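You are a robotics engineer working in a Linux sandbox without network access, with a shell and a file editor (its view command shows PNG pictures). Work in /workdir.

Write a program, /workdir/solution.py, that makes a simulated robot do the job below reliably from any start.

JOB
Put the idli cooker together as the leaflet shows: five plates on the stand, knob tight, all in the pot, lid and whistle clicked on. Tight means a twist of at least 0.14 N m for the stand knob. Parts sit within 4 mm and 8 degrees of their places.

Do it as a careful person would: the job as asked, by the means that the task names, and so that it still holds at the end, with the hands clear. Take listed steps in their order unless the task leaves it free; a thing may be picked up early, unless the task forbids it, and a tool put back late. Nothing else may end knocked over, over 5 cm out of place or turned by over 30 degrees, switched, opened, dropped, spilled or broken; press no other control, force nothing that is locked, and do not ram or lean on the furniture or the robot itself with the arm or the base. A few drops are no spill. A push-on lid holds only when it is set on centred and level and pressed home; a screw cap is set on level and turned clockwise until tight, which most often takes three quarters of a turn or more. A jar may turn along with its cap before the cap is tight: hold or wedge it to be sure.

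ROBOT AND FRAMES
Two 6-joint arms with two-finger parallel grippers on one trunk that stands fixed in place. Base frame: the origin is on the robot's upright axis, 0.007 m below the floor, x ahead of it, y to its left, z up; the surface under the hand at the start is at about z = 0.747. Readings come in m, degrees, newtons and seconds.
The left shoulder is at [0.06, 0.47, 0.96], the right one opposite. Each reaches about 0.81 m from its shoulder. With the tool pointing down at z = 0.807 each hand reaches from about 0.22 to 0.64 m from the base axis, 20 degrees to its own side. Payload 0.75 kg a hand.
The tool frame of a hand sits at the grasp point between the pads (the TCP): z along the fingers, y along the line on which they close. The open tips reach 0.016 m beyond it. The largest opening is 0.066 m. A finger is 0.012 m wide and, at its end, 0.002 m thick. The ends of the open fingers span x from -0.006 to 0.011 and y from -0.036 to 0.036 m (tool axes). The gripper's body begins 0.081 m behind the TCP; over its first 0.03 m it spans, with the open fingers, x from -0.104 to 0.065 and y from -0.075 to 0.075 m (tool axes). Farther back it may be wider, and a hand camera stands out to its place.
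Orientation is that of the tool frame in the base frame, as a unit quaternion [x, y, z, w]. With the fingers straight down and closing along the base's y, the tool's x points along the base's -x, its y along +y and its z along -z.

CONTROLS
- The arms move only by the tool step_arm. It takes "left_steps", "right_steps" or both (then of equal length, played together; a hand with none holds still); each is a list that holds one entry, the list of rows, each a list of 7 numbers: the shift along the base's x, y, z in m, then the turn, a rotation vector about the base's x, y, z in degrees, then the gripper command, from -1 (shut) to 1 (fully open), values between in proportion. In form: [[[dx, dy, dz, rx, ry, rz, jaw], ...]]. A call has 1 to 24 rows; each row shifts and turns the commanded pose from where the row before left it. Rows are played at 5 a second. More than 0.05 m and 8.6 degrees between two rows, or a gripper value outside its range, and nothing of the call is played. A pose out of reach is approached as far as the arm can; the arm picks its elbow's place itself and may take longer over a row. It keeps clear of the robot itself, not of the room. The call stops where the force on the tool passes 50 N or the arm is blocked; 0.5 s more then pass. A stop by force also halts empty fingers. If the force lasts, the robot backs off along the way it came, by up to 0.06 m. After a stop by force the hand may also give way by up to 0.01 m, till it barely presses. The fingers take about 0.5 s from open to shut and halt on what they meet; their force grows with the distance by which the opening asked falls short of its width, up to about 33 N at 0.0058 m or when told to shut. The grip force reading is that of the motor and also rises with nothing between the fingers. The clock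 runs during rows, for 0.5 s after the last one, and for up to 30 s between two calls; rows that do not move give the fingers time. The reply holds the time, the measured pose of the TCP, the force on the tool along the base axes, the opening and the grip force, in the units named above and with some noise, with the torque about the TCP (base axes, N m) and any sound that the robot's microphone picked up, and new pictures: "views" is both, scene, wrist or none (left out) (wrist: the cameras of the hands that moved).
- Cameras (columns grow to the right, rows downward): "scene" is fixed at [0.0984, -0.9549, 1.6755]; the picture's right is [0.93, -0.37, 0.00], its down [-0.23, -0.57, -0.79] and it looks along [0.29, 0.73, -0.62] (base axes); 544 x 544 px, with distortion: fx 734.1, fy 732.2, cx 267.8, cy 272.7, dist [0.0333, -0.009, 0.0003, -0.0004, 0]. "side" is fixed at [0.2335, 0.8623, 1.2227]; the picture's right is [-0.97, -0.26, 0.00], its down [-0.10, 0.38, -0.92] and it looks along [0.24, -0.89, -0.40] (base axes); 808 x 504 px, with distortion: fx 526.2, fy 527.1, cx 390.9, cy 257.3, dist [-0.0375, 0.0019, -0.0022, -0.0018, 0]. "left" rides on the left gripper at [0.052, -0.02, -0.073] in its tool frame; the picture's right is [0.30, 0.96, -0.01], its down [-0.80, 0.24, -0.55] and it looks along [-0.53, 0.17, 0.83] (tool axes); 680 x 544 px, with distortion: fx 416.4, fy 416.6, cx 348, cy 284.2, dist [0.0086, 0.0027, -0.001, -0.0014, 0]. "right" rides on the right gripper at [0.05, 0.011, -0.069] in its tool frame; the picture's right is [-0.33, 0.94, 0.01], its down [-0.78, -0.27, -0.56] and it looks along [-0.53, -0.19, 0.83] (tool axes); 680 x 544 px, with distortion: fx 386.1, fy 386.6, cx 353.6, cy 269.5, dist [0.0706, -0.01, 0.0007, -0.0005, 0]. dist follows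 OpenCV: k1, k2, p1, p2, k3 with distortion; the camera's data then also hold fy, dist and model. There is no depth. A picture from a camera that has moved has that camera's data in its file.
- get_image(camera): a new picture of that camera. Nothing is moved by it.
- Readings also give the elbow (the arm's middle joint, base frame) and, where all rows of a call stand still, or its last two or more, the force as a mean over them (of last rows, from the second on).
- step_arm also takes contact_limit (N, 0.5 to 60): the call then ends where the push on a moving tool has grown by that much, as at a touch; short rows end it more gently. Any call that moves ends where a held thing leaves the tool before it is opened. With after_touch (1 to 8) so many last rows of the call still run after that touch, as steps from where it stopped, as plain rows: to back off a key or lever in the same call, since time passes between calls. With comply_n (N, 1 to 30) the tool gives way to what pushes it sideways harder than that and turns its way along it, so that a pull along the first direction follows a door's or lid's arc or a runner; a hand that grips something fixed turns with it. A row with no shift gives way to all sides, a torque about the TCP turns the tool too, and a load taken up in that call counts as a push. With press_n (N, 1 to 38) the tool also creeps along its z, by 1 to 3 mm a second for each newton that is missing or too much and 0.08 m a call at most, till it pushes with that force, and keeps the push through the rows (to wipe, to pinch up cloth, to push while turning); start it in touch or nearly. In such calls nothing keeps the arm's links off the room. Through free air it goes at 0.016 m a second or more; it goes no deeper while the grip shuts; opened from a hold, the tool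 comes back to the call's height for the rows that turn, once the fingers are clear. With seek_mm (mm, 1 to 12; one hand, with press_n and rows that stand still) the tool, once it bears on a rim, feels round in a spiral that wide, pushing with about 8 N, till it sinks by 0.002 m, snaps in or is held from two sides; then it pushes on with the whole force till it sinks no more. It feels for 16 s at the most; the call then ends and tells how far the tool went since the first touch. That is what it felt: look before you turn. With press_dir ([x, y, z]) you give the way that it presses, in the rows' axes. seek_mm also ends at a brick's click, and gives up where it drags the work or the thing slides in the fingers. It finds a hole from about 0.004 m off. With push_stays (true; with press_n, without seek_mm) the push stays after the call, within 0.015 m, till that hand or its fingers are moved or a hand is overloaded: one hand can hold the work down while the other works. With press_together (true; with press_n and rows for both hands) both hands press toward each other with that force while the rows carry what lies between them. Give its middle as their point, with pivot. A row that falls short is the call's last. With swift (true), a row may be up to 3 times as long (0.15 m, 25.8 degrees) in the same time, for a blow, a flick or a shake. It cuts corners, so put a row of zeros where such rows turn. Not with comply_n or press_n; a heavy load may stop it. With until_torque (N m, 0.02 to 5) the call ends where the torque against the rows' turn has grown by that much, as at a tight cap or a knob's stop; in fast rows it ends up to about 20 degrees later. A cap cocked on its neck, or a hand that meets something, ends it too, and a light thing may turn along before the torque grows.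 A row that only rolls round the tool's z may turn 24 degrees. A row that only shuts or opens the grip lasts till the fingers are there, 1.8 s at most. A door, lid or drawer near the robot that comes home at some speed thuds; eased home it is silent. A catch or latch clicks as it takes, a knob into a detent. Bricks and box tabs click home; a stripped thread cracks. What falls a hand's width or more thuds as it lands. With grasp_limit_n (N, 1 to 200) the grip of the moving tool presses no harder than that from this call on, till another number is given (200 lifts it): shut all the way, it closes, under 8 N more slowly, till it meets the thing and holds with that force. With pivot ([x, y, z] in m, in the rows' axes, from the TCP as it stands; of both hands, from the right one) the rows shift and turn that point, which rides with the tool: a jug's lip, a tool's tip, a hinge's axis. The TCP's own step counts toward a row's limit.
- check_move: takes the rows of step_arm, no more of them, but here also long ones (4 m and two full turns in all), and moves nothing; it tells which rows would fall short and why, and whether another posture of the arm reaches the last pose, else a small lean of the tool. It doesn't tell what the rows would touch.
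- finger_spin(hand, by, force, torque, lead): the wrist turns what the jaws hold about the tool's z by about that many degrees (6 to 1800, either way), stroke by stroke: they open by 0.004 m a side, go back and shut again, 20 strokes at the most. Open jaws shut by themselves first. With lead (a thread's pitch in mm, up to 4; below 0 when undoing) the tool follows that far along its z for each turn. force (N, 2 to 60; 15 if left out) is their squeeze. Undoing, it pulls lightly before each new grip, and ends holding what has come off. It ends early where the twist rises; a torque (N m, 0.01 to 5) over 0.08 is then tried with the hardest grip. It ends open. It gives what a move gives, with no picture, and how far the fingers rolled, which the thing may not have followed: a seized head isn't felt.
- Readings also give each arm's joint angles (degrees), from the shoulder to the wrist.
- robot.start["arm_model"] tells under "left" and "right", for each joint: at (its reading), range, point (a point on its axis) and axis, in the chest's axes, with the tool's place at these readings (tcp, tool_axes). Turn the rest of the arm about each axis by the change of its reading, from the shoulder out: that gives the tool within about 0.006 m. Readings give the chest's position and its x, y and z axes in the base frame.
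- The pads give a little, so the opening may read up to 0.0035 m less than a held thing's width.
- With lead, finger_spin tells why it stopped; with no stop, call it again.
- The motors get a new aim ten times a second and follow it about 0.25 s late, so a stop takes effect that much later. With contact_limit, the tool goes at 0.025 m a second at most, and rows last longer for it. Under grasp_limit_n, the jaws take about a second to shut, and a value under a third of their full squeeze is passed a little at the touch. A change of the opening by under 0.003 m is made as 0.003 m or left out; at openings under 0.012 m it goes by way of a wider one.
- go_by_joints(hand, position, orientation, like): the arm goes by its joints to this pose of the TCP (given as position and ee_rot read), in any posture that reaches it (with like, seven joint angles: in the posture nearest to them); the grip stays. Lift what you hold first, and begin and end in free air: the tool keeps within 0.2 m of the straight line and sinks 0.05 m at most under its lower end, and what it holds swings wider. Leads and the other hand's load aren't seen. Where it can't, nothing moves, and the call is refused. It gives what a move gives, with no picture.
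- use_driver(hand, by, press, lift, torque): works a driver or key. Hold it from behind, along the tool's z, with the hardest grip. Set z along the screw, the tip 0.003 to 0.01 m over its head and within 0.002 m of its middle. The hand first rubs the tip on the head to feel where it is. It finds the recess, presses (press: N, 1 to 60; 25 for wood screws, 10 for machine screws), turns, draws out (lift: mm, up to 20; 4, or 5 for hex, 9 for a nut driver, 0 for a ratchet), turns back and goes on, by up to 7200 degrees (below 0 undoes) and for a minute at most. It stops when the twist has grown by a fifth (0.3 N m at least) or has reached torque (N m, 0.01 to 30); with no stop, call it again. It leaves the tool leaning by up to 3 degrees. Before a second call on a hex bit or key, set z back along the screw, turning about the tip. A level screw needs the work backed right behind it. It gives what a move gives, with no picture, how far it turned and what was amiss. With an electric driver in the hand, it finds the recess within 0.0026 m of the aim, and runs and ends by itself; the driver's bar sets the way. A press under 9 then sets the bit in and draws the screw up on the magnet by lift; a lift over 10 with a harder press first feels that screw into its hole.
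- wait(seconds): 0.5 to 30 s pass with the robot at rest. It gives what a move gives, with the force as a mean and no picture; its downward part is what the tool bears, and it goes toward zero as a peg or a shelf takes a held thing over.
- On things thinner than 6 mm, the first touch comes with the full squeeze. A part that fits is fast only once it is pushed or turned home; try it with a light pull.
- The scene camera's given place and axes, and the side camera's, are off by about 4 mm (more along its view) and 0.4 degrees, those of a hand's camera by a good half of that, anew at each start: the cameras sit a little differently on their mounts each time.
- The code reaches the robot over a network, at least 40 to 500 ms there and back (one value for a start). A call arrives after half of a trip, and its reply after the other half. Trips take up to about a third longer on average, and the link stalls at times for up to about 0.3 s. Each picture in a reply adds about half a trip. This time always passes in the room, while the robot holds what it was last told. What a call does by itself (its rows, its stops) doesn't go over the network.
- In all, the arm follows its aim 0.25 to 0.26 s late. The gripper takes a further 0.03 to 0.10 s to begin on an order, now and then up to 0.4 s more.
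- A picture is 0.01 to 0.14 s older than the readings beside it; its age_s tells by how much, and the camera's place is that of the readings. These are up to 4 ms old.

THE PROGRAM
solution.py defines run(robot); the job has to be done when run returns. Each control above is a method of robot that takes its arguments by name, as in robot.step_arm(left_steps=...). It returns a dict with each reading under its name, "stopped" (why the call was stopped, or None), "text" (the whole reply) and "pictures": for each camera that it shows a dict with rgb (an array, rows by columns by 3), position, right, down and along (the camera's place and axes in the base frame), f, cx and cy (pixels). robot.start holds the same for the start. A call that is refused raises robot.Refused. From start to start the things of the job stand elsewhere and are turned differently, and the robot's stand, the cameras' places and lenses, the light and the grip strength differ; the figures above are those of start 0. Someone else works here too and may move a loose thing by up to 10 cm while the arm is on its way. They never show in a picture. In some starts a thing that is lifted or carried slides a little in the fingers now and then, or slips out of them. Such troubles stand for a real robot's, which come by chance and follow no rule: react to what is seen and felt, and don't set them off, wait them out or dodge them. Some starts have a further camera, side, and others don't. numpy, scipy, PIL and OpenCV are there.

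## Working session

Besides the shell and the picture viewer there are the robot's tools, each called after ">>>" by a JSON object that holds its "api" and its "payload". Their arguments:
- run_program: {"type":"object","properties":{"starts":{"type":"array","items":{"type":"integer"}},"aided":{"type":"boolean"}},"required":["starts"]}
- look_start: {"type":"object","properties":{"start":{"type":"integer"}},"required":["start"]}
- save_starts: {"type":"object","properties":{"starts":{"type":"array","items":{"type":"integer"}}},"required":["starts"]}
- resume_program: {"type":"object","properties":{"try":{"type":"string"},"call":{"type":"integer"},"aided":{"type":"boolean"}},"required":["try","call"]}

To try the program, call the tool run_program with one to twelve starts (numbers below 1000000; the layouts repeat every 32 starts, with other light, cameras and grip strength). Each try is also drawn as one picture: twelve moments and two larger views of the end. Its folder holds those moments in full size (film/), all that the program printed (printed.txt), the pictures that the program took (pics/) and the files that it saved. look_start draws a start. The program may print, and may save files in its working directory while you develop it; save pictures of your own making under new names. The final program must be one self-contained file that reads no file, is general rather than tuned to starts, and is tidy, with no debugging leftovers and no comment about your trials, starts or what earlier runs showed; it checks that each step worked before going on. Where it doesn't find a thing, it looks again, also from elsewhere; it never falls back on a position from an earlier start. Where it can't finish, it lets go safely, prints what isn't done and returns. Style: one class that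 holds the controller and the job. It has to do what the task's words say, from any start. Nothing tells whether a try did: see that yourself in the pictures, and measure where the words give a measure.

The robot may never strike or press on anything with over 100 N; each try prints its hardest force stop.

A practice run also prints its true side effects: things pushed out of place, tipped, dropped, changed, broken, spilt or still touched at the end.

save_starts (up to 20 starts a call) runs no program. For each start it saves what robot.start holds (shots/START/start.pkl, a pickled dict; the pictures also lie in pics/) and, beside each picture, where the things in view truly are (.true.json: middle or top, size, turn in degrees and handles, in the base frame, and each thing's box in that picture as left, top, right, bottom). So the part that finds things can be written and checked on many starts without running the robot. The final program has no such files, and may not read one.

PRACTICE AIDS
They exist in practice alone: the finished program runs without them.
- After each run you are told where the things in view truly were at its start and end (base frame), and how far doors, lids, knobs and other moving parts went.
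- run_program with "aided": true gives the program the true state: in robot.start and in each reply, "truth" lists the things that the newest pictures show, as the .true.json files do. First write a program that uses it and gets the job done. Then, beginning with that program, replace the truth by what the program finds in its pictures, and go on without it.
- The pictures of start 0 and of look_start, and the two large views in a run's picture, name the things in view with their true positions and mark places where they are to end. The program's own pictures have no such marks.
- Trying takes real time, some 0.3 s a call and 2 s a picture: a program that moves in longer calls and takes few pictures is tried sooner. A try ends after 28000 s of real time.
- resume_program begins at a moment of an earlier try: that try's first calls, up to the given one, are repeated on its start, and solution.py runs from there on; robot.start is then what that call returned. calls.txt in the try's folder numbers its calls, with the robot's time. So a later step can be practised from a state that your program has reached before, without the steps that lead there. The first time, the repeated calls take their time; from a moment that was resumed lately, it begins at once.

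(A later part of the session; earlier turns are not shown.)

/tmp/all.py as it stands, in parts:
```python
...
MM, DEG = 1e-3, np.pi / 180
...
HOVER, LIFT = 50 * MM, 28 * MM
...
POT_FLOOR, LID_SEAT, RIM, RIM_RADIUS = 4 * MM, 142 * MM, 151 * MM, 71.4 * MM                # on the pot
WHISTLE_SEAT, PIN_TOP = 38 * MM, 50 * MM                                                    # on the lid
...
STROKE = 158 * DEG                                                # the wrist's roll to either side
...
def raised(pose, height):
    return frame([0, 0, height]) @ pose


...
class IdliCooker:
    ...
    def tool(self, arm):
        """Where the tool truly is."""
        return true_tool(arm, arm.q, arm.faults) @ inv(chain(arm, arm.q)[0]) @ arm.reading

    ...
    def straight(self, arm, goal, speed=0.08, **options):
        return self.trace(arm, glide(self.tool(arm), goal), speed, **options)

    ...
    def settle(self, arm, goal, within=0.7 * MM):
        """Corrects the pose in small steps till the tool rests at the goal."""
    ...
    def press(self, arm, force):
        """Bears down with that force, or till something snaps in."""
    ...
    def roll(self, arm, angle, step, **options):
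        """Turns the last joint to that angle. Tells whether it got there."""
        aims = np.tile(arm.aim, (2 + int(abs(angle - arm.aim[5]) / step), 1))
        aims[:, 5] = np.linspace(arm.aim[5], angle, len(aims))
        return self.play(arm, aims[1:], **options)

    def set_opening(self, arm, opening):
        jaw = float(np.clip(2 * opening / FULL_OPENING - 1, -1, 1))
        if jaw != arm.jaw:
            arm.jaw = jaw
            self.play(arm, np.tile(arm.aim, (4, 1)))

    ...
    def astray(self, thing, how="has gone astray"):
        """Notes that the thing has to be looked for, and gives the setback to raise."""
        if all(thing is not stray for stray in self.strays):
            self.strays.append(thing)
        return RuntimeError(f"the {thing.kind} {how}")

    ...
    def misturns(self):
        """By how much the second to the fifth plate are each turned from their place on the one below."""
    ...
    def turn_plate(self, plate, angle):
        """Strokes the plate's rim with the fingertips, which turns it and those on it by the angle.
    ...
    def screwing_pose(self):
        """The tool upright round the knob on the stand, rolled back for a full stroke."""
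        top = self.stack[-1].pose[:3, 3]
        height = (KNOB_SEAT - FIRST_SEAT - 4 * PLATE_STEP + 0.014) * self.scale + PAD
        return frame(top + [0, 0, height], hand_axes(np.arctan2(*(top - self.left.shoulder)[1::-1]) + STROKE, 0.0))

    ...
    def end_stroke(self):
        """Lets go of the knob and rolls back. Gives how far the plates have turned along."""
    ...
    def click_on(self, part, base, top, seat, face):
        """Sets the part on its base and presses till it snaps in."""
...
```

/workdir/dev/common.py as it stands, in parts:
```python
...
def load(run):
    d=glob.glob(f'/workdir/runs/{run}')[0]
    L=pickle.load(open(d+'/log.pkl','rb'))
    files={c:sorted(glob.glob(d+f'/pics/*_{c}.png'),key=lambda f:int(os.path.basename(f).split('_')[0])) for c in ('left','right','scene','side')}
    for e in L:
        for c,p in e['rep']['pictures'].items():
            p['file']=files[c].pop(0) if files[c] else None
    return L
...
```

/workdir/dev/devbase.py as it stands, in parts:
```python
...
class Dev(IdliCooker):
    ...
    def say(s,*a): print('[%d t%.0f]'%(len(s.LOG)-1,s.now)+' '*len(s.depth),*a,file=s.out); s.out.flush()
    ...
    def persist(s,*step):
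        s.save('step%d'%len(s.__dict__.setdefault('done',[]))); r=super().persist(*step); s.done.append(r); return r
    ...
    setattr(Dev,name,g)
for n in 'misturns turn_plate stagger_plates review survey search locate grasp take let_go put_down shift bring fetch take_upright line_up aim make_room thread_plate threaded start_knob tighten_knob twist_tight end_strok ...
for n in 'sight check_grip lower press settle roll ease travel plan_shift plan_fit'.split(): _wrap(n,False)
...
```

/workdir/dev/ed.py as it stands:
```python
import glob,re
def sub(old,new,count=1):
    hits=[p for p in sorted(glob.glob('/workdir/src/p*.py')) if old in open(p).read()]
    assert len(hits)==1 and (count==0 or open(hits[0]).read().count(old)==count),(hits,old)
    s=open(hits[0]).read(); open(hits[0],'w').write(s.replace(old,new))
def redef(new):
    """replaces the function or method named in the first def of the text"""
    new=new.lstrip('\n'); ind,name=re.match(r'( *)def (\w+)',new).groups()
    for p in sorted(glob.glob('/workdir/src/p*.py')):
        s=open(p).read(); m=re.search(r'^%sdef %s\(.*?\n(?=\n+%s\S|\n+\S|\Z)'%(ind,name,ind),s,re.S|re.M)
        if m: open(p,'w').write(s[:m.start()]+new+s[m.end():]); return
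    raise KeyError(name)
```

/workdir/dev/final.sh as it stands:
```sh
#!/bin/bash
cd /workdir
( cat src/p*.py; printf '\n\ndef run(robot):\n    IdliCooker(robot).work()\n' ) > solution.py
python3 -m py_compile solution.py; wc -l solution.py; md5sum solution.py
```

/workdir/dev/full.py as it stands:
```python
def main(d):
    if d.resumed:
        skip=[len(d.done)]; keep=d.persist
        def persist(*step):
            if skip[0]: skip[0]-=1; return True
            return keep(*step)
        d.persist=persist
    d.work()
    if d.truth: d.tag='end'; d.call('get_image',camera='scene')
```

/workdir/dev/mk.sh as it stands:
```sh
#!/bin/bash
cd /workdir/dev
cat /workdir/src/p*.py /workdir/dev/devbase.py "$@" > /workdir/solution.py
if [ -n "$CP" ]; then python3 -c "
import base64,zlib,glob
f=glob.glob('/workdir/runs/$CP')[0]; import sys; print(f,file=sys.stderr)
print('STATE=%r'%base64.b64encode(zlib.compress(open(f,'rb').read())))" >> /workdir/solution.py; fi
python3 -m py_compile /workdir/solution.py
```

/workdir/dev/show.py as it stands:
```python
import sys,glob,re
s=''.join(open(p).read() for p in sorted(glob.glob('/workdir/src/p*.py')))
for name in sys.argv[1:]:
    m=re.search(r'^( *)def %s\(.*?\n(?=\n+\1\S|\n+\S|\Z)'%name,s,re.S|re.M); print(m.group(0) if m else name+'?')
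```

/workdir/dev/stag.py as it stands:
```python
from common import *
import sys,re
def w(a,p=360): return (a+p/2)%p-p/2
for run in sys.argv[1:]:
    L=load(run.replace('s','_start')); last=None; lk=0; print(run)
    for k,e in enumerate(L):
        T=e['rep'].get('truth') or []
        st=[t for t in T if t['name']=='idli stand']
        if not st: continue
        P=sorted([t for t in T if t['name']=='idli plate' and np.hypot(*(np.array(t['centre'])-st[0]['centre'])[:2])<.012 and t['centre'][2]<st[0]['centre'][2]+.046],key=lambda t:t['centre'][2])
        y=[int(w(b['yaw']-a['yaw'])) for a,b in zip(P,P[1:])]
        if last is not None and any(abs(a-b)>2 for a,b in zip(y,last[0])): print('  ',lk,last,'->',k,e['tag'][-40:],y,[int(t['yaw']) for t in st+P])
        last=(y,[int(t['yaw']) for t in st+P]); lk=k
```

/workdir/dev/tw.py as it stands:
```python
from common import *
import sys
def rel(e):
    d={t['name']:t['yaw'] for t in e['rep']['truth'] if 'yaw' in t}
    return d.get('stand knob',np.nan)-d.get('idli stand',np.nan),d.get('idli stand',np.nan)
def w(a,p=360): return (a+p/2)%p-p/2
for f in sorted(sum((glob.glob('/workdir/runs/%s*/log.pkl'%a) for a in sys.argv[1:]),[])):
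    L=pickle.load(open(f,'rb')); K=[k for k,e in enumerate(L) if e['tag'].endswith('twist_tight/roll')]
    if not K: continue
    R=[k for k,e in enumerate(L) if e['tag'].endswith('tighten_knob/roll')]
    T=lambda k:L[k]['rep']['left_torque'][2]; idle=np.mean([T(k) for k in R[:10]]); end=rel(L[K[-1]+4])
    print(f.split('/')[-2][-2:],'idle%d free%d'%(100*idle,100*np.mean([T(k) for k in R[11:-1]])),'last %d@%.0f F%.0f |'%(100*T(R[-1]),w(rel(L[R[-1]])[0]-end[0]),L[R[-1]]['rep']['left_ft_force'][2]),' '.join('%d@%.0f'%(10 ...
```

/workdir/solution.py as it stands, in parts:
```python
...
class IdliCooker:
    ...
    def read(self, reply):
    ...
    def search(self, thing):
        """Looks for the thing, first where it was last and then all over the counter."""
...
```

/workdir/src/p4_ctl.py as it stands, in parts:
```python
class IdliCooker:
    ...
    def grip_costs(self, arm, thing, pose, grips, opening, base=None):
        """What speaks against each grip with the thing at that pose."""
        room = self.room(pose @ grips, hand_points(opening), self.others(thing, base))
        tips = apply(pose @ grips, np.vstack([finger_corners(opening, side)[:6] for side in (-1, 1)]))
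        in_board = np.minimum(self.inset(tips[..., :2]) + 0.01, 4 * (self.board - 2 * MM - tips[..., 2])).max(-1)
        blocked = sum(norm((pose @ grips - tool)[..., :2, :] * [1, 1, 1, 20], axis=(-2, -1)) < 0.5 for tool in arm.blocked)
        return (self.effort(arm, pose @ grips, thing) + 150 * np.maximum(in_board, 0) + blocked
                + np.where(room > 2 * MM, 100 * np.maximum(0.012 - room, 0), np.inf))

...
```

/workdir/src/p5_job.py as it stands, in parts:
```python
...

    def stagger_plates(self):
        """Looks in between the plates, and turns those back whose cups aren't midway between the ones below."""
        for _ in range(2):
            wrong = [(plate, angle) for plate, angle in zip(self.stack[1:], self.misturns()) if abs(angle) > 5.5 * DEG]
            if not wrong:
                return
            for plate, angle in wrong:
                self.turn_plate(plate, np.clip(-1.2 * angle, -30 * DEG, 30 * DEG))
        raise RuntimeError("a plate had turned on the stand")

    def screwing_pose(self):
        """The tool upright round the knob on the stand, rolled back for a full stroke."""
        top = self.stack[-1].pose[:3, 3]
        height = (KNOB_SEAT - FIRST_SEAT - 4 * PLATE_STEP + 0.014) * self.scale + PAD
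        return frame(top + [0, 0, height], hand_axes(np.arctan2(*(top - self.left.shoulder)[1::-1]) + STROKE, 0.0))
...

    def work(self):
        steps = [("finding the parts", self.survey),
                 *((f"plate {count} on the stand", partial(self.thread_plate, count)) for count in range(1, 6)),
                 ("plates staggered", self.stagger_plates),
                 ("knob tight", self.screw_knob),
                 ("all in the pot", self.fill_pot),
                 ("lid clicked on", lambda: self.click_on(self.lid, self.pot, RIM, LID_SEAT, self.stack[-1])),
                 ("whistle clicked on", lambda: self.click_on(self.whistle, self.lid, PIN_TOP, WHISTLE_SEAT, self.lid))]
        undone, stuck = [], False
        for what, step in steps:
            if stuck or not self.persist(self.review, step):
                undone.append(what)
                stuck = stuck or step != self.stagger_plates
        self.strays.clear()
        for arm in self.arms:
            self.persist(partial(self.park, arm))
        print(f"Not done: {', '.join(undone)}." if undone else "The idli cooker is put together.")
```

View /tmp/a.png

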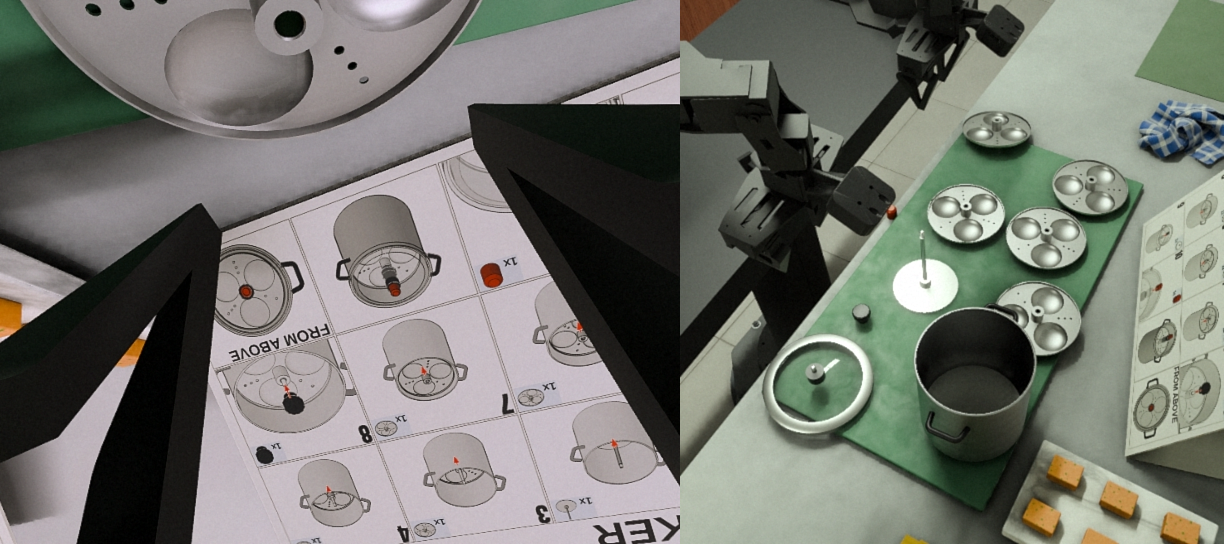

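```bash
cd /workdir/dev; cat > e_tmp.py <<'EOF'
from ed import *
sub("150 * np.maximum(in_board, 0) + blocked\n","150 * np.maximum(in_board, 0) + 3 * blocked\n")
EOF
python3 e_tmp.py; python3 stag.py $(ls -d ../runs/0{26,27,28,29,30,31,32,34,41,44,46}_start* | sed 's/.*runs.//; s/_start/s/') 2>&1 | grep -B1 "knob\|fill_pot\|click_on\|shift" | cut -c1-170 | grep -v "^--" | head -30
```

```text
026s12
   491 ([60, 59, 61, 60], [-39, -31, 29, 88, 149, -151]) -> 492 start_knob/roll [60, 59, 67, 40] [-39, -31, 29, 88, 155, -165]
034s76
   560 ([60, 61, 61, 60], [-21, -43, 17, 78, 139, -161]) -> 561 tighten_knob/end_stroke [60, 64, 50, 61] [-21, -42, 18, 82, 132, -167]
```

```bash
cd /workdir/dev; cat > x2.py <<'EOF'
def main(d):
    for i,a in ((4,20),(2,-20)):
        d.say('mis',np.degrees(d.misturns())); d.turn_plate(d.stack[i],a*DEG)
    print('mis',np.degrees(d.misturns()))
EOF
CP=046_start94/cp_step8* ./mk.sh x2.py
```

```text
/workdir/runs/046_start94/cp_step8_608.pkl
```

>>> {"api": "resume_program", "payload": {"try": "046_start94", "call": 608, "aided": true}}

```text
start 94: the program ran to its end; ended at 1296 s after 62 calls; force stops 0; side effects: none; picture: runs/047_start94/film.png
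truly, at the start (base frame, m): idli pot middle [0.554, -0.224, 0.831], turned -85.0 degrees; idli stand middle [0.399, -0.094, 0.822], turned 11.0 degrees; idli plate middle [0.396, 0.104, 0.772], turned 3.0 degrees; idli plate middle [0.379, 0.313, 0.772], turned 170.0 degrees; idli plate middle [0.553, 0.134, 0.772], turned 87.0 degrees; idli plate middle [0.57, 0.303, 0.772], turned 19.0 degrees; idli plate middle [0.573, -0.01, 0.772], turned -131.0 degrees; stand knob middle [0.357, 0.01, 0.768], turned 150.0 degrees; idli pot lid middle [0.388, -0.272, 0.782], turned -23.0 degrees; whistle middle [0.336, -0.025, 0.767], turned -27.0 degrees; green board middle [0.484, 0.014, 0.751], turned -91.0 degrees
truly, at the end (base frame, m): idli pot middle [0.554, -0.224, 0.831], turned -85.0 degrees; idli stand middle [0.573, 0.299, 0.822], turned 159.0 degrees; idli plate middle [0.573, 0.299, 0.841], turned 180.0 degrees; idli plate middle [0.573, 0.299, 0.861], turned -120.0 degrees; idli plate middle [0.573, 0.299, 0.822], turned 120.0 degrees; idli plate middle [0.573, 0.299, 0.802], turned 61.0 degrees; idli plate middle [0.573, 0.299, 0.782], turned 0.0 degrees; stand knob middle [0.573, 0.299, 0.887], turned 50.0 degrees; idli pot lid middle [0.388, -0.272, 0.782], turned -23.0 degrees; whistle middle [0.336, -0.025, 0.767], turned -27.0 degrees; green board middle [0.484, 0.014, 0.751], turned -91.0 degrees; napkin middle [0.698, 0.492, 0.76], its own corners [[0.673, 0.443, 0.746], [0.638, 0.538, 0.769], [0.65, 0.524, 0.759], [0.763, 0.425, 0.746]], 29% lying open; yellow sweet box right front ear middle [0.548, -0.459, 0.747], turned to -0.0 degrees (shut 90.0, open 0.0); yellow sweet box right side middle [0.545, -0.56, 0.747], turned to 0.0 degrees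 (shut 90.0, open 0.0); idli cooker leaflet middle [0.848, 0.027, 0.878], turned -82.0 degrees; yellow sweet box right back ear middle [0.542, -0.659, 0.747], turned to 0.0 degrees (shut 90.0, open 0.0)
truly, parts that move: yellow sweet box right front ear turns from 90 (shut) to 0 (open) degrees: -0 at the start, -0 to -0 on the way, -0 at the end; yellow sweet box right side turns from 90 (shut) to 0 (open) degrees: 0 at the start, 0 to 0 on the way, 0 at the end; yellow sweet box right back ear turns from 90 (shut) to 0 (open) degrees: 0 at the start, 0 to 0 on the way, 0 at the end; yellow sweet box front wall turns from 90 (shut) to 0 (open) degrees: -0 at the start, -0 to -0 on the way, -0 at the end; yellow sweet box wall top turns from 90 (shut) to 0 (open) degrees: -0 at the start, -0 to -0 on the way, -0 at the end; yellow sweet box inner wall turns from 90 (shut) to 0 (open) degrees: 0 at the start, 0 to 0 on the way, 0 at the end
mis [ 1. -1. -1.  1.]
```

```bash
cd /workdir/dev; python3 - <<'EOF'
from common import *
L=load('047_start94'); print([t['yaw'] for e in L for t in e['rep'].get('truth') or [] if t['name']=='idli stand'][::4])
EOF
python3 show.py screwing_pose start_knob tighten_knob recover review; ls ../runs/034_start76/cp_step7*
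```

```text
[162.0, 162.0, 162.0, 162.0, 162.0, 162.0, 169.0, 169.0, 169.0, 169.0, 169.0, 169.0, 159.0, 159.0, 159.0, 159.0]
    def screwing_pose(self):
        """The tool upright round the knob on the stand, rolled back for a full stroke."""
        top = self.stack[-1].pose[:3, 3]
        height = (KNOB_SEAT - FIRST_SEAT - 4 * PLATE_STEP + 0.014) * self.scale + PAD
        return frame(top + [0, 0, height], hand_axes(np.arctan2(*(top - self.left.shoulder)[1::-1]) + STROKE, 0.0))

    def start_knob(self):
        """Sets the knob on the rod and gives it its first turn."""
        arm, stand = self.left, self.stand
        self.bring(stand)
        self.fetch(self.knob, stand, [KNOB_SEAT])
        turn = yaw_of(self.screwing_pose() @ arm.grip)
        for depth in (3, 3, 2.5, 2, 1.5):
            self.line_up(stand, ROD_TOP, turn)
            if not self.lower(arm, self.over(stand, KNOB_SEAT - 4 * MM, turn), 2 * MM):
                raise self.astray(stand, "isn't under the knob")
            self.press(arm, 8)
            if self.height_on(stand) < ROD_TOP - depth * MM:
                break
            self.ease(arm)
            self.straight(arm, raised(self.tool(arm), 0.015), 0.03)
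        else:
            raise RuntimeError("the knob doesn't go over the rod")
        self.roll(arm, -STROKE, 13.5 * DEG)
        self.check_hold(arm)
        arm.held = None
        self.attach(self.knob, stand, KNOB_SEAT)
        self.end_stroke()

    def tighten_knob(self):
        """Runs the knob down stroke by stroke, and then twists it tight under a firm push."""
        arm, idle = self.left, []
        if norm(gap(self.tool(arm), self.screwing_pose())[:3]) > 0.015:
            self.bring(self.stand)
            self.make_way(arm)
            self.travel(arm, raised(self.screwing_pose(), HOVER))
            if not self.sight(self.look(arm), self.stand) or apart(self.tool(arm), self.stand.pose) > 0.02:
                raise self.astray(self.stand, "isn't where it was")
        for angle in STROKE - np.arange(1, 11) * 6 * DEG:
            self.roll(arm, angle, 7 * DEG)
            idle.append(arm.twist)
        self.roll(arm, STROKE, 22 * DEG)
        for _ in range(10):
            self.begin_stroke(6)
            self.roll(arm, -STROKE, 13.5 * DEG)
            twist = arm.twist - np.mean(idle)
            if self.end_stroke() > 30 * DEG or twist > TIGHT:
                break
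        for last in (False, False, False, True):
            self.begin_stroke(24)
            twist = self.twist_tight(np.mean(idle))
            self.tight = twist > SAFELY_TIGHT + DRAG * arm.push
            if self.end_stroke() > 30 * DEG or last:
                self.tight = twist > SAFELY_TIGHT
            if self.tight:
                self.straight(arm, raised(self.tool(arm), HOVER))
                return
        raise RuntimeError("the knob doesn't get tight")

    def recover(self):
        """Frees the hands after a setback and finds what has gone astray."""
        for arm in self.arms:
            self.ease(arm)
            if not arm.held and arm.jaw == -1:
                self.set_opening(arm, arm.opening + 0.02)
            if (rise := arm.free_height - self.tool(arm)[2, 3]) > 5 * MM:
                self.straight(arm, raised(self.tool(arm), rise), 0.04)
            self.check_hold(arm)
            if arm.held:
                self.unload(arm)
            arm.strength = min(arm.strength + 0.2, STRONG_SHOULDER)
        while self.strays:
            thing = self.strays[-1]
            if not (thing.kind == "plate" and apart(thing.pose, self.stand.pose) < 0.01 and self.threaded(thing)):
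                self.move(thing, self.standing(thing.pose))
                self.search(thing)
            self.strays.pop()

    def review(self):
        """Checks from above that the loose things are still where they were, and finds those that aren't."""
        def shows(view, thing):
            face = self.face(thing)
            fit = view and match(view, face.kind, face.pose, self.scale, spread_of(*LOOSENESS[face.kind]), expected=False)
            return fit and apart(fit.pose, face.pose) < 0.01

        unseen = [thing for thing in self.others() if not thing.base]
        while unseen:
            thing = min(unseen, key=lambda thing: (BULK[thing.kind][0][2], -thing.pose[1, 3]))
            view = self.look_at(self.left, self.face_point(thing), 0.33)
            if not shows(view, thing) and not self.sight(view, thing):
                self.search(thing)
            unseen = [other for other in unseen if other is not thing and not shows(view, other)]

../runs/034_start76/cp_step7_593.pkl
```

```bash
cd /workdir/dev; cat > e_tmp.py <<'EOF'
from ed import *
sub('''    def tighten_knob(self):
        """Runs the knob down stroke by stroke, and then twists it tight under a firm push."""
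        arm, idle = self.left, []
        if norm(''','''    def reach_knob(self):
        """Brings the open hand over the knob on the rod, unless it is round it already."""
        arm = self.left
        if norm(''')
sub('''                raise self.astray(self.stand, "isn't where it was")
        for angle in STROKE''','''                raise self.astray(self.stand, "isn't where it was")

    def loosen_knob(self):
        """Backs the knob off by half a stroke, which frees the plates."""
        arm = self.left
        self.reach_knob()
        self.settle(arm, self.screwing_pose())
        self.roll(arm, 0, 22 * DEG)
        self.set_opening(arm, 0)
        self.press(arm, 30)
        self.tight = False
        self.roll(arm, STROKE, 7 * DEG)
        self.end_stroke()
        self.straight(arm, raised(self.tool(arm), HOVER))

    def tighten_knob(self):
        """Runs the knob down stroke by stroke, and then twists it tight under a firm push."""
        arm, idle = self.left, []
        self.reach_knob()
        for angle in STROKE''')
redef('''
    def stagger_plates(self):
        """Looks in between the plates, and turns those back whose cups aren't midway between the ones below."""
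        for _ in range(2):
            bearable = (7.5 if self.tight else 5.5) * DEG
            wrong = [(plate, angle) for plate, angle in zip(self.stack[1:], self.misturns()) if abs(angle) > bearable]
            if not wrong:
                return
            if self.tight:
                self.loosen_knob()
            for plate, angle in wrong:
                self.turn_plate(plate, np.clip(-1.2 * angle, -30 * DEG, 30 * DEG))
        raise RuntimeError("a plate had turned on the stand")
''')
redef('''
    def work(self):
        """Does the steps in order. The plates' stagger is checked both before and after the knob clamps them."""
        steps = [("finding the parts", self.survey),
                 *((f"plate {count} on the stand", partial(self.thread_plate, count)) for count in range(1, 6)),
                 *2 * [("plates staggered", self.stagger_plates), ("knob tight", self.screw_knob)],
                 ("all in the pot", self.fill_pot),
                 ("lid clicked on", lambda: self.click_on(self.lid, self.pot, RIM, LID_SEAT, self.stack[-1])),
                 ("whistle clicked on", lambda: self.click_on(self.whistle, self.lid, PIN_TOP, WHISTLE_SEAT, self.lid))]
        done, stuck = {}, False
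        for what, step in steps:
            done[what] = not stuck and self.persist(self.review, step)
            stuck = stuck or not (done[what] or step == self.stagger_plates)
        self.strays.clear()
        for arm in self.arms:
            self.persist(partial(self.park, arm))
        undone = [what for what in done if not done[what]]
        print(f"Not done: {', '.join(undone)}." if undone else "The idli cooker is put together.")
''')
EOF
python3 e_tmp.py; sed -i "s/^    d.work()/    d.__dict__.setdefault('off_middle',.002); d.work()/" full.py; sed -i "s/for n in 'misturns /for n in 'loosen_knob misturns /" devbase.py; CP=034_start76/cp_step7* ./mk.sh full.py
```

```text
/workdir/runs/034_start76/cp_step7_593.pkl
```

>>> {"api": "resume_program", "payload": {"try": "034_start76", "call": 593, "aided": true}}

```text
start 76: the program ran to its end; ended at 1940 s after 518 calls; force stops 0; side effects: none; picture: runs/048_start76/film.png
truly, at the start (base frame, m): idli pot middle [0.577, -0.206, 0.831], turned -93.0 degrees; idli stand middle [0.426, -0.019, 0.821], turned -69.0 degrees; idli plate middle [0.42, 0.127, 0.769], turned -66.0 degrees; idli plate middle [0.437, 0.288, 0.769], turned -48.0 degrees; idli plate middle [0.579, 0.118, 0.769], turned 94.0 degrees; idli plate middle [0.58, 0.3, 0.769], turned -49.0 degrees; idli plate middle [0.591, -0.024, 0.769], turned -65.0 degrees; stand knob middle [0.344, 0.051, 0.765], turned -7.0 degrees; idli pot lid middle [0.389, -0.162, 0.779], turned 106.0 degrees; whistle middle [0.403, -0.301, 0.764], turned 174.0 degrees; green board middle [0.483, 0.024, 0.748], turned -95.0 degrees; yellow sweet box right front ear middle [0.528, -0.419, 0.743], turned to -0.0 degrees (shut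 90.0, open 0.0)
truly, at the end (base frame, m): idli pot middle [0.386, 0.188, 0.831], turned -40.0 degrees; idli stand middle [0.387, 0.187, 0.825], turned -24.0 degrees; idli plate middle [0.387, 0.188, 0.865], turned -160.0 degrees; idli plate middle [0.387, 0.187, 0.804], turned 15.0 degrees; idli plate middle [0.387, 0.188, 0.845], turned 140.0 degrees; idli plate middle [0.387, 0.186, 0.783], turned -45.0 degrees; idli plate middle [0.387, 0.187, 0.824], turned 79.0 degrees; stand knob middle [0.387, 0.187, 0.892], turned -120.0 degrees; idli pot lid middle [0.386, 0.188, 0.925], turned 136.0 degrees; whistle middle [0.386, 0.188, 0.95], turned -157.0 degrees; yellow sweet box right side middle [0.52, -0.52, 0.743], turned to 0.0 degrees (shut 90.0, open 0.0); yellow sweet box right front ear middle [0.528, -0.419, 0.743], turned to -0.0 degrees (shut 90.0, open 0.0); yellow sweet box right back ear middle [0.512, -0.618, 0.743], turned to 0.0 degrees (shut 90.0, open 0.0); yellow sweet box middle [0.634, -0.529, 0.743], turned 175.0 degrees; yellow sweet box front wall middle [0.642, -0.43, 0.743], turned to -0.0 degrees (shut 90.0, open 0.0); yellow sweet box right lid wing middle [0.514, -0.716, 0.743], turned to 0.0 degrees (shut 90.0, open 0.0)
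truly, parts that move: yellow sweet box right front ear turns from 90 (shut) to 0 (open) degrees: -0 at the start, -0 to -0 on the way, -0 at the end; yellow sweet box right side turns from 90 (shut) to 0 (open) degrees: 0 at the start, 0 to 0 on the way, 0 at the end; yellow sweet box right back ear turns from 90 (shut) to 0 (open) degrees: 0 at the start, 0 to 0 on the way, 0 at the end; yellow sweet box front wall turns from 90 (shut) to 0 (open) degrees: -0 at the start, -0 to -0 on the way, -0 at the end; yellow sweet box wall top turns from 90 (shut) to 0 (open) degrees: -0 at the start, -0 to -0 on the way, -0 at the end; yellow sweet box inner wall turns from 90 (shut) to 0 (open) degrees: 0 at the start, 0 to 0 on the way, 0 at the end; yellow sweet box right lid wing turns from 90 (shut) to 0 (open) degrees: 0 at the start, 0 to 0 on the way, 0 at the end
Setback: the stand has moved.
The idli cooker is put together.
```

```bash
cd /workdir/dev; python3 ev.py 048; python3 tw.py 048; python3 - <<'EOF'
from common import *
L=load('048_start76'); last=None
for k,e in enumerate(L):
    d={t['name']:t['yaw'] for t in e['rep'].get('truth') or [] if 'yaw' in t}
    if 'stand knob' in d and 'idli stand' in d:
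        r=(d['stand knob']-d['idli stand'])%360
        if last is None or abs(r-last)>2: print(k,e['tag'][-25:],r,end=' | ')
        last=r
EOF
```

```text
048_start76 t1940 st1.4/4 kn120.8 lid0.0/143.2 wh0.0/38.0 stag[60, 64, 61, 60] top60 tilt0.0 tw2 0.39 R1 
0 start 259.0 | 57 r_plates/loosen_knob/roll 57.0 | 124 tighten_knob/roll 273.0 | 144 ten_knob/twist_tight/roll 270.0 | 145 ten_knob/twist_tight/roll 265.0 | 
numpy/_core/fromnumeric.py:3860: RuntimeWarning: Mean of empty slice.
  return _methods._mean(a, axis=axis, dtype=dtype,
numpy/_core/_methods.py:144: RuntimeWarning: invalid value encountered in scalar divide
  ret = ret.dtype.type(ret / rcount)
Traceback (most recent call last):
  File "/workdir/dev/tw.py", line 12, in <module>
    print(f.split('/')[-2][-2:],'idle%d free%d'%(100*idle,100*np.mean([T(k) for k in R[11:-1]])),'last %d@%.0f F%.0f |'%(100*T(R[-1]),w(rel(L[R[-1]])[0]-end[0]),L[R[-1]]['rep']['left_ft_force'][2]),' '.join('%d@%.0f'%(100*T(k),w(rel(L[k])[0]-end[0])) for k in K[-12:]),'spin%.0f'%w(rel(L[K[0]-1])[1]-end[1]))
                                ~~~~~~~~~~~~~~~^~~~~~~~~~~~~~~~~~~~~~~~~~~~~~~~~~~~~~~~~~~~~~~~~
ValueError: cannot convert float NaN to integer
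```

```bash
cd /workdir/dev; ./final.sh; cp -r ../src src_049; python3 - <<'EOF'
import ast,re,collections
s=open('/workdir/solution.py').read(); t=ast.parse(s)
words=collections.Counter(re.findall(r'\w+',s))
names=[n.name for n in ast.walk(t) if isinstance(n,(ast.FunctionDef,ast.ClassDef))]+[x.id for n in t.body if isinstance(n,ast.Assign) for g in n.targets for x in ast.walk(g) if isinstance(x,ast.Name)]+[(a.asname or a.name) for n in t.body if isinstance(n,(ast.Import,ast.ImportFrom)) for a in n.names]
print('unused',[n for n in names if words[n]<2])
for f in ast.walk(t):
    if isinstance(f,ast.FunctionDef):
        st={x.id for x in ast.walk(f) if isinstance(x,ast.Name) and isinstance(x.ctx,ast.Store)}|{a.arg for a in f.args.args}; ld={x.id for x in ast.walk(f) if isinstance(x,ast.Name) and isinstance(x.ctx,ast.Load)}
        if st-ld-{'_','self'}: print(f.name,st-ld-{'_','self'})
print('longest',max(map(len,s.splitlines())), 'classes',[n.name for n in ast.walk(t) if isinstance(n,ast.ClassDef)])
print([l.strip()[:80] for l in s.splitlines() if re.search(r'truth|open\(|pickle|debug|TODO|trial|print\(|start \d|sleep|\.wait',l)])
EOF
```

```text
1988 solution.py
3f70cbc50f575e8eaf651f4b146c201b  solution.py
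unused ['run', '__init__']
longest 129 classes ['IdliCooker']
['print(f"Setback: {setback}.")', 'print(f"Not done: {\', \'.join(undone)}." if undone else "The idli cooker is put t']
```

>>> {"api": "run_program", "payload": {"starts": [1028,1029,1030,1031,1032,1033]}}

```text
start 1028: the program ran to its end; ended at 2024 s after 1073 calls; force stops 0; side effects: none; picture: runs/049_start1028/film.png
truly, at the start (base frame, m): idli pot middle [0.54, -0.233, 0.838], turned -100.0 degrees; idli stand middle [0.42, -0.051, 0.829], turned 60.0 degrees; idli plate middle [0.397, 0.097, 0.776], turned 13.0 degrees; idli plate middle [0.374, 0.275, 0.776], turned -109.0 degrees; idli plate middle [0.557, 0.12, 0.776], turned 113.0 degrees; idli plate middle [0.549, 0.279, 0.776], turned -56.0 degrees; idli plate middle [0.553, -0.051, 0.776], turned -89.0 degrees; stand knob middle [0.279, -0.072, 0.772], turned 16.0 degrees; idli pot lid middle [0.325, -0.233, 0.786], turned 148.0 degrees; whistle middle [0.315, 0.006, 0.771], turned -5.0 degrees; green board middle [0.459, 0.001, 0.754], turned -95.0 degrees; yellow sweet box right front ear middle [0.493, -0.465, 0.749], turned to -0.0 degrees (shut 90.0, open 0.0); mango sweet middle [0.677, -0.327, 0.794], turned 84.0 degrees; mango sweet middle [0.687, -0.264, 0.794], turned 87.0 degrees
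truly, at the end (base frame, m): idli pot middle [0.36, 0.171, 0.838], turned -3.0 degrees; idli stand middle [0.36, 0.171, 0.833], turned -19.0 degrees; idli plate middle [0.36, 0.171, 0.853], turned -3.0 degrees; idli plate middle [0.36, 0.171, 0.874], turned 57.0 degrees; idli plate middle [0.36, 0.171, 0.832], turned -63.0 degrees; idli plate middle [0.359, 0.171, 0.791], turned 177.0 degrees; idli plate middle [0.36, 0.171, 0.811], turned -123.0 degrees; stand knob middle [0.36, 0.171, 0.901], turned -127.0 degrees; idli pot lid middle [0.36, 0.171, 0.935], turned 178.0 degrees; whistle middle [0.36, 0.171, 0.96], turned 12.0 degrees; yellow sweet box right front ear middle [0.493, -0.465, 0.749], turned to -0.0 degrees (shut 90.0, open 0.0); yellow sweet box right side middle [0.483, -0.567, 0.749], turned to 0.0 degrees (shut 90.0, open 0.0); yellow sweet box right back ear middle [0.474, -0.665, 0.749], turned to 0.0 degrees (shut 90.0, open 0.0); yellow sweet box front wall middle [0.606, -0.478, 0.749], turned to -0.0 degrees (shut 90.0, open 0.0); yellow sweet box wall top middle [0.608, -0.452, 0.749], turned to -0.0 degrees (shut 90.0, open 0.0); yellow sweet box inner wall middle [0.611, -0.427, 0.749], turned to 0.0 degrees (shut 90.0, open 0.0)
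truly, parts that move: yellow sweet box right front ear turns from 90 (shut) to 0 (open) degrees: -0 at the start, -0 to -0 on the way, -0 at the end; yellow sweet box right side turns from 90 (shut) to 0 (open) degrees: 0 at the start, 0 to 0 on the way, 0 at the end; yellow sweet box right back ear turns from 90 (shut) to 0 (open) degrees: 0 at the start, 0 to 0 on the way, 0 at the end; yellow sweet box front wall turns from 90 (shut) to 0 (open) degrees: -0 at the start, -0 to -0 on the way, -0 at the end; yellow sweet box wall top turns from 90 (shut) to 0 (open) degrees: -0 at the start, -0 to -0 on the way, -0 at the end; yellow sweet box inner wall turns from 90 (shut) to 0 (open) degrees: 0 at the start, 0 to 0 on the way, 0 at the end
Setback: the stand slipped out of the fingers.
Setback: the plate has moved.
The idli cooker is put together.

start 1029: the program ran to its end; ended at 1935 s after 911 calls; force stops 0; side effects: none; picture: runs/049_start1029/film.png
truly, at the start (base frame, m): idli pot middle [0.55, -0.039, 0.832], turned -90.0 degrees; idli stand middle [0.378, 0.148, 0.823], turned 61.0 degrees; idli plate middle [0.329, 0.276, 0.771], turned 59.0 degrees; idli plate middle [0.289, 0.438, 0.771], turned -29.0 degrees; idli plate middle [0.504, 0.323, 0.771], turned -143.0 degrees; idli plate middle [0.51, 0.508, 0.771], turned -85.0 degrees; idli plate middle [0.552, 0.141, 0.771], turned 109.0 degrees; stand knob middle [0.295, 0.125, 0.767], turned -158.0 degrees; idli pot lid middle [0.387, -0.057, 0.781], turned 84.0 degrees; whistle middle [0.344, 0.075, 0.767], turned 150.0 degrees; green board middle [0.434, 0.187, 0.75], turned -83.0 degrees; yellow sweet box right front ear middle [0.562, -0.263, 0.746],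 turned to -0.0 degrees (shut 90.0, open 0.0); mango sweet middle [0.712, -0.026, 0.79], turned 99.0 degrees; mango sweet middle [0.714, -0.09, 0.79], turned 96.0 degrees; yellow sweet box inner wall middle [0.67, -0.202, 0.746], turned to 0.0 degrees (shut 90.0, open 0.0)
truly, at the end (base frame, m): idli pot middle [0.336, 0.128, 0.832], turned -76.0 degrees; idli stand middle [0.336, 0.127, 0.827], turned 152.0 degrees; idli plate middle [0.336, 0.127, 0.846], turned 105.0 degrees; idli plate middle [0.336, 0.127, 0.866], turned 165.0 degrees; idli plate middle [0.336, 0.127, 0.786], turned -73.0 degrees; idli plate middle [0.336, 0.127, 0.826], turned 46.0 degrees; idli plate middle [0.336, 0.127, 0.806], turned -14.0 degrees; stand knob middle [0.336, 0.127, 0.892], turned -40.0 degrees; idli pot lid middle [0.336, 0.128, 0.925], turned 71.0 degrees; whistle middle [0.336, 0.128, 0.949], turned -150.0 degrees; yellow sweet box right back ear middle [0.585, -0.462, 0.746], turned to 0.0 degrees (shut 90.0, open 0.0); yellow sweet box right side middle [0.574, -0.364, 0.746], turned to 0.0 degrees (shut 90.0, open 0.0); yellow sweet box right lid wing middle [0.606, -0.558, 0.746], turned to 0.0 degrees (shut 90.0, open 0.0); green board middle [0.434, 0.187, 0.75], turned -83.0 degrees; yellow sweet box right front ear middle [0.562, -0.263, 0.746], turned to -0.0 degrees (shut 90.0, open 0.0)
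truly, parts that move: yellow sweet box right front ear turns from 90 (shut) to 0 (open) degrees: -0 at the start, -0 to -0 on the way, -0 at the end; yellow sweet box inner wall turns from 90 (shut) to 0 (open) degrees: 0 at the start, 0 to 0 on the way, 0 at the end; yellow sweet box right side turns from 90 (shut) to 0 (open) degrees: 0 at the start, 0 to 0 on the way, 0 at the end; yellow sweet box right back ear turns from 90 (shut) to 0 (open) degrees: 0 at the start, 0 to 0 on the way, 0 at the end; yellow sweet box right lid wing turns from 90 (shut) to 0 (open) degrees: 0 at the start, 0 to 0 on the way, 0 at the end; yellow sweet box wall top turns from 90 (shut) to 0 (open) degrees: -0 at the start, -0 to -0 on the way, -0 at the end; yellow sweet box front wall turns from 90 (shut) to 0 (open) degrees: -0 at the start, -0 to -0 on the way, -0 at the end
The idli cooker is put together.

start 1030: the program ran to its end; ended at 1690 s after 883 calls; force stops 0; side effects: none; picture: runs/049_start1030/film.png
truly, at the start (base frame, m): idli pot middle [0.552, -0.109, 0.821], turned -93.0 degrees; idli stand middle [0.441, 0.074, 0.811], turned -135.0 degrees; idli plate middle [0.373, 0.197, 0.759], turned 92.0 degrees; idli plate middle [0.38, 0.447, 0.755], turned 96.0 degrees; idli plate middle [0.554, 0.218, 0.759], turned 82.0 degrees; idli plate middle [0.57, 0.366, 0.759], turned 87.0 degrees; idli plate middle [0.572, 0.071, 0.759], turned 119.0 degrees; stand knob middle [0.357, 0.063, 0.755], turned -143.0 degrees; idli pot lid middle [0.38, -0.122, 0.769], turned 157.0 degrees; whistle middle [0.278, -0.007, 0.743], turned 22.0 degrees; green board middle [0.468, 0.103, 0.738], turned -93.0 degrees; yellow sweet box right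 front ear middle [0.521, -0.361, 0.734], turned to -0.0 degrees (shut 90.0, open 0.0); mango sweet middle [0.699, -0.216, 0.777], turned 87.0 degrees; mango sweet middle [0.707, -0.152, 0.777], turned 89.0 degrees; yellow sweet box inner wall middle [0.637, -0.318, 0.734], turned to 0.0 degrees (shut 90.0, open 0.0)
truly, at the end (base frame, m): idli pot middle [0.366, 0.149, 0.821], turned -50.0 degrees; idli stand middle [0.367, 0.149, 0.815], turned -125.0 degrees; idli plate middle [0.366, 0.149, 0.835], turned -51.0 degrees; idli plate middle [0.367, 0.149, 0.855], turned 9.0 degrees; idli plate middle [0.367, 0.149, 0.814], turned -111.0 degrees; idli plate middle [0.367, 0.149, 0.794], turned -172.0 degrees; idli plate middle [0.367, 0.149, 0.774], turned 129.0 degrees; stand knob middle [0.367, 0.149, 0.882], turned 70.0 degrees; idli pot lid middle [0.366, 0.149, 0.915], turned 172.0 degrees; whistle middle [0.366, 0.149, 0.939], turned -23.0 degrees; yellow sweet box right side middle [0.515, -0.463, 0.734], turned to 0.0 degrees (shut 90.0, open 0.0); yellow sweet box right back ear middle [0.511, -0.562, 0.734], turned to 0.0 degrees (shut 90.0, open 0.0); yellow sweet box right front ear middle [0.521, -0.361, 0.734], turned to -0.0 degrees (shut 90.0, open 0.0); yellow sweet box right lid wing middle [0.516, -0.659, 0.734], turned to 0.0 degrees (shut 90.0, open 0.0); yellow sweet box middle [0.629, -0.469, 0.734], turned 177.0 degrees; yellow sweet box back wall middle [0.624, -0.568, 0.734], turned to -0.0 degrees (shut 90.0, open 0.0)
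truly, parts that move: yellow sweet box right front ear turns from 90 (shut) to 0 (open) degrees: -0 at the start, -0 to -0 on the way, -0 at the end; yellow sweet box inner wall turns from 90 (shut) to 0 (open) degrees: 0 at the start, 0 to 0 on the way, 0 at the end; yellow sweet box right side turns from 90 (shut) to 0 (open) degrees: 0 at the start, 0 to 0 on the way, 0 at the end; yellow sweet box right back ear turns from 90 (shut) to 0 (open) degrees: 0 at the start, 0 to 0 on the way, 0 at the end; yellow sweet box right lid wing turns from 90 (shut) to 0 (open) degrees: 0 at the start, 0 to 0 on the way, 0 at the end; yellow sweet box back wall turns from 90 (shut) to 0 (open) degrees: -0 at the start, -0 to -0 on the way, -0 at the end; yellow sweet box wall top turns from 90 (shut) to 0 (open) degrees: -0 at the start, -0 to -0 on the way, -0 at the end; yellow sweet box front wall turns from 90 (shut) to 0 (open) degrees: -0 at the start, -0 to -0 on the way, -0 at the end
The idli cooker is put together.

start 1031: the program ran to its end; ended at 1621 s after 1026 calls; force stops 1, the hardest at 50 N; side effects: none; picture: runs/049_start1031/film.png
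truly, at the start (base frame, m): idli pot middle [0.586, -0.09, 0.827], turned -104.0 degrees; idli stand middle [0.484, 0.085, 0.818], turned 178.0 degrees; idli plate middle [0.441, 0.274, 0.765], turned 86.0 degrees; idli plate middle [0.422, 0.437, 0.765], turned -64.0 degrees; idli plate middle [0.614, 0.239, 0.765], turned 5.0 degrees; idli plate middle [0.621, 0.421, 0.765], turned 157.0 degrees; idli plate middle [0.616, 0.091, 0.765], turned -76.0 degrees; stand knob middle [0.332, 0.09, 0.761], turned -134.0 degrees; idli pot lid middle [0.363, -0.054, 0.775], turned -14.0 degrees; whistle middle [0.374, 0.129, 0.761], turned 167.0 degrees; green board middle [0.509, 0.14, 0.744], turned -96.0 degrees; yellow sweet box right front ear middle [0.537, -0.327, 0.74], turned to -0.0 degrees (shut 90.0, open 0.0); yellow sweet box right side middle [0.526, -0.428, 0.74], turned to 0.0 degrees (shut 90.0, open 0.0)
truly, at the end (base frame, m): idli pot middle [0.397, 0.178, 0.827], turned -111.0 degrees; idli stand middle [0.397, 0.179, 0.822], turned 158.0 degrees; idli plate middle [0.397, 0.179, 0.8], turned -51.0 degrees; idli plate middle [0.397, 0.179, 0.862], turned 129.0 degrees; idli plate middle [0.396, 0.179, 0.821], turned 10.0 degrees; idli plate middle [0.396, 0.179, 0.841], turned 70.0 degrees; idli plate middle [0.397, 0.179, 0.78], turned -110.0 degrees; stand knob middle [0.397, 0.179, 0.889], turned 123.0 degrees; idli pot lid middle [0.397, 0.178, 0.922], turned 16.0 degrees; whistle middle [0.397, 0.178, 0.946], turned -163.0 degrees; yellow sweet box right back ear middle [0.517, -0.526, 0.74], turned to 0.0 degrees (shut 90.0, open 0.0); yellow sweet box right side middle [0.526, -0.428, 0.74], turned to 0.0 degrees (shut 90.0, open 0.0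); yellow sweet box right front ear middle [0.537, -0.327, 0.74], turned to -0.0 degrees (shut 90.0, open 0.0); yellow sweet box right lid wing middle [0.516, -0.624, 0.74], turned to 0.0 degrees (shut 90.0, open 0.0); yellow sweet box back wall middle [0.63, -0.538, 0.74], turned to -0.0 degrees (shut 90.0, open 0.0); yellow sweet box middle [0.64, -0.439, 0.74], turned 174.0 degrees
truly, parts that move: yellow sweet box right front ear turns from 90 (shut) to 0 (open) degrees: -0 at the start, -0 to -0 on the way, -0 at the end; yellow sweet box right side turns from 90 (shut) to 0 (open) degrees: 0 at the start, 0 to 0 on the way, 0 at the end; yellow sweet box right back ear turns from 90 (shut) to 0 (open) degrees: 0 at the start, 0 to 0 on the way, 0 at the end; yellow sweet box right lid wing turns from 90 (shut) to 0 (open) degrees: 0 at the start, 0 to 0 on the way, 0 at the end; yellow sweet box back wall turns from 90 (shut) to 0 (open) degrees: -0 at the start, -0 to -0 on the way, -0 at the end; yellow sweet box inner wall turns from 90 (shut) to 0 (open) degrees: 0 at the start, 0 to 0 on the way, 0 at the end; yellow sweet box wall top turns from 90 (shut) to 0 (open) degrees: -0 at the start, -0 to -0 on the way, -0 at the end; yellow sweet box front wall turns from 90 (shut) to 0 (open) degrees: -0 at the start, -0 to -0 on the way, -0 at the end
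Setback: there is no free way for the hand.
The idli cooker is put together.

start 1032: the program ran to its end; ended at 1521 s after 889 calls; force stops 0; side effects: none; picture: runs/049_start1032/film.png
truly, at the start (base frame, m): idli pot middle [0.545, -0.044, 0.831], turned -97.0 degrees; idli stand middle [0.402, 0.066, 0.822], turned -99.0 degrees; idli plate middle [0.325, 0.248, 0.769], turned 27.0 degrees; idli plate middle [0.28, 0.433, 0.769], turned -163.0 degrees; idli plate middle [0.514, 0.266, 0.769], turned 156.0 degrees; idli plate middle [0.465, 0.454, 0.769], turned -161.0 degrees; idli plate middle [0.546, 0.121, 0.769], turned -105.0 degrees; stand knob middle [0.286, 0.136, 0.765], turned 179.0 degrees; idli pot lid middle [0.383, -0.093, 0.779], turned -2.0 degrees; whistle middle [0.285, 0.075, 0.764], turned 27.0 degrees; green board middle [0.432, 0.162, 0.748], turned -83.0 degrees
truly, at the end (base frame, m): idli pot middle [0.316, 0.134, 0.831], turned -74.0 degrees; idli stand middle [0.316, 0.133, 0.826], turned 81.0 degrees; idli plate middle [0.317, 0.133, 0.846], turned 104.0 degrees; idli plate middle [0.317, 0.133, 0.866], turned 165.0 degrees; idli plate middle [0.317, 0.133, 0.784], turned -75.0 degrees; idli plate middle [0.317, 0.133, 0.825], turned 44.0 degrees; idli plate middle [0.317, 0.133, 0.804], turned -16.0 degrees; stand knob middle [0.316, 0.133, 0.894], turned -103.0 degrees; idli pot lid middle [0.316, 0.134, 0.927], turned -3.0 degrees; whistle middle [0.316, 0.134, 0.952], turned 27.0 degrees; yellow sweet box right side middle [0.575, -0.388, 0.744], turned to 0.0 degrees (shut 90.0, open 0.0); yellow sweet box right back ear middle [0.587, -0.486, 0.744], turned to 0.0 degrees (shut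 90.0, open 0.0); yellow sweet box right front ear middle [0.563, -0.287, 0.744], turned to -0.0 degrees (shut 90.0, open 0.0); yellow sweet box right lid wing middle [0.609, -0.582, 0.744], turned to 0.0 degrees (shut 90.0, open 0.0); napkin middle [0.569, 0.675, 0.757], its own corners [[0.552, 0.623, 0.743], [0.503, 0.712, 0.765], [0.517, 0.7, 0.756], [0.643, 0.619, 0.743]], 29% lying open; green board middle [0.432, 0.162, 0.748], turned -83.0 degrees
truly, parts that move: yellow sweet box right side turns from 90 (shut) to 0 (open) degrees: 0 at the start, 0 to 0 on the way, 0 at the end; yellow sweet box right back ear turns from 90 (shut) to 0 (open) degrees: 0 at the start, 0 to 0 on the way, 0 at the end; yellow sweet box right front ear turns from 90 (shut) to 0 (open) degrees: -0 at the start, -0 to -0 on the way, -0 at the end; yellow sweet box right lid wing turns from 90 (shut) to 0 (open) degrees: 0 at the start, 0 to 0 on the way, 0 at the end; yellow sweet box inner wall turns from 90 (shut) to 0 (open) degrees: 0 at the start, 0 to 0 on the way, 0 at the end; yellow sweet box wall top turns from 90 (shut) to 0 (open) degrees: -0 at the start, -0 to -0 on the way, -0 at the end; yellow sweet box front wall turns from 90 (shut) to 0 (open) degrees: -0 at the start, -0 to -0 on the way, -0 at the end
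The idli cooker is put together.

start 1033: the program ran to its end; ended at 1703 s after 1045 calls; force stops 0; side effects: none; picture: runs/049_start1033/film.png
truly, at the start (base frame, m): idli pot middle [0.529, -0.241, 0.824], turned 70.0 degrees; idli stand middle [0.424, -0.021, 0.815], turned 164.0 degrees; idli plate middle [0.373, 0.111, 0.765], turned 92.0 degrees; idli plate middle [0.36, 0.373, 0.757], turned -60.0 degrees; idli plate middle [0.52, 0.175, 0.765], turned -86.0 degrees; idli plate middle [0.566, 0.308, 0.765], turned -91.0 degrees; idli plate middle [0.561, -0.005, 0.764], turned -139.0 degrees; stand knob middle [0.292, 0.027, 0.761], turned -77.0 degrees; idli pot lid middle [0.312, -0.241, 0.774], turned 150.0 degrees; whistle middle [0.357, 0.234, 0.76], turned 84.0 degrees; green board middle [0.456, 0.03, 0.743], turned -93.0 degrees; yellow sweet box right front ear middle [0.505, -0.435, 0.739], turned to -0.0 degrees (shut 90.0, open 0.0); mango sweet middle [0.684, -0.291, 0.782], turned -94.0 degrees; mango sweet middle [0.696, -0.235, 0.782], turned 77.0 degrees; yellow sweet box inner wall middle [0.621, -0.393, 0.739], turned to 0.0 degrees (shut 90.0, open 0.0); yellow sweet box wall top middle [0.62, -0.419, 0.739], turned to -0.0 degrees (shut 90.0, open 0.0)
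truly, at the end (base frame, m): idli pot middle [0.345, 0.129, 0.824], turned 76.0 degrees; idli stand middle [0.344, 0.129, 0.819], turned 6.0 degrees; idli plate middle [0.344, 0.129, 0.799], turned 139.0 degrees; idli plate middle [0.344, 0.129, 0.858], turned -42.0 degrees; idli plate middle [0.344, 0.129, 0.838], turned -103.0 degrees; idli plate middle [0.344, 0.129, 0.779], turned 82.0 degrees; idli plate middle [0.344, 0.129, 0.818], turned -161.0 degrees; stand knob middle [0.344, 0.129, 0.884], turned -19.0 degrees; idli pot lid middle [0.345, 0.129, 0.917], turned -180.0 degrees; whistle middle [0.345, 0.129, 0.941], turned 69.0 degrees; yellow sweet box right front ear middle [0.505, -0.435, 0.739], turned to -0.0 degrees (shut 90.0, open 0.0); yellow sweet box right side middle [0.499, -0.537, 0.739], turned to 0.0 degrees (shut 90.0, open 0.0); yellow sweet box right back ear middle [0.493, -0.635, 0.739], turned to 0.0 degrees (shut 90.0, open 0.0); yellow sweet box front wall middle [0.618, -0.444, 0.739], turned to -0.0 degrees (shut 90.0, open 0.0); yellow sweet box wall top middle [0.62, -0.419, 0.739], turned to -0.0 degrees (shut 90.0, open 0.0); yellow sweet box middle [0.612, -0.544, 0.739], turned 177.0 degrees
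truly, parts that move: yellow sweet box right front ear turns from 90 (shut) to 0 (open) degrees: -0 at the start, -0 to -0 on the way, -0 at the end; yellow sweet box inner wall turns from 90 (shut) to 0 (open) degrees: 0 at the start, 0 to 0 on the way, 0 at the end; yellow sweet box wall top turns from 90 (shut) to 0 (open) degrees: -0 at the start, -0 to -0 on the way, -0 at the end; yellow sweet box right side turns from 90 (shut) to 0 (open) degrees: 0 at the start, 0 to 0 on the way, 0 at the end; yellow sweet box right back ear turns from 90 (shut) to 0 (open) degrees: 0 at the start, 0 to 0 on the way, 0 at the end; yellow sweet box front wall turns from 90 (shut) to 0 (open) degrees: -0 at the start, -0 to -0 on the way, -0 at the end
Setback: the plate has moved.
Setback: the pot slipped out of the fingers.
The idli cooker is put together.
```

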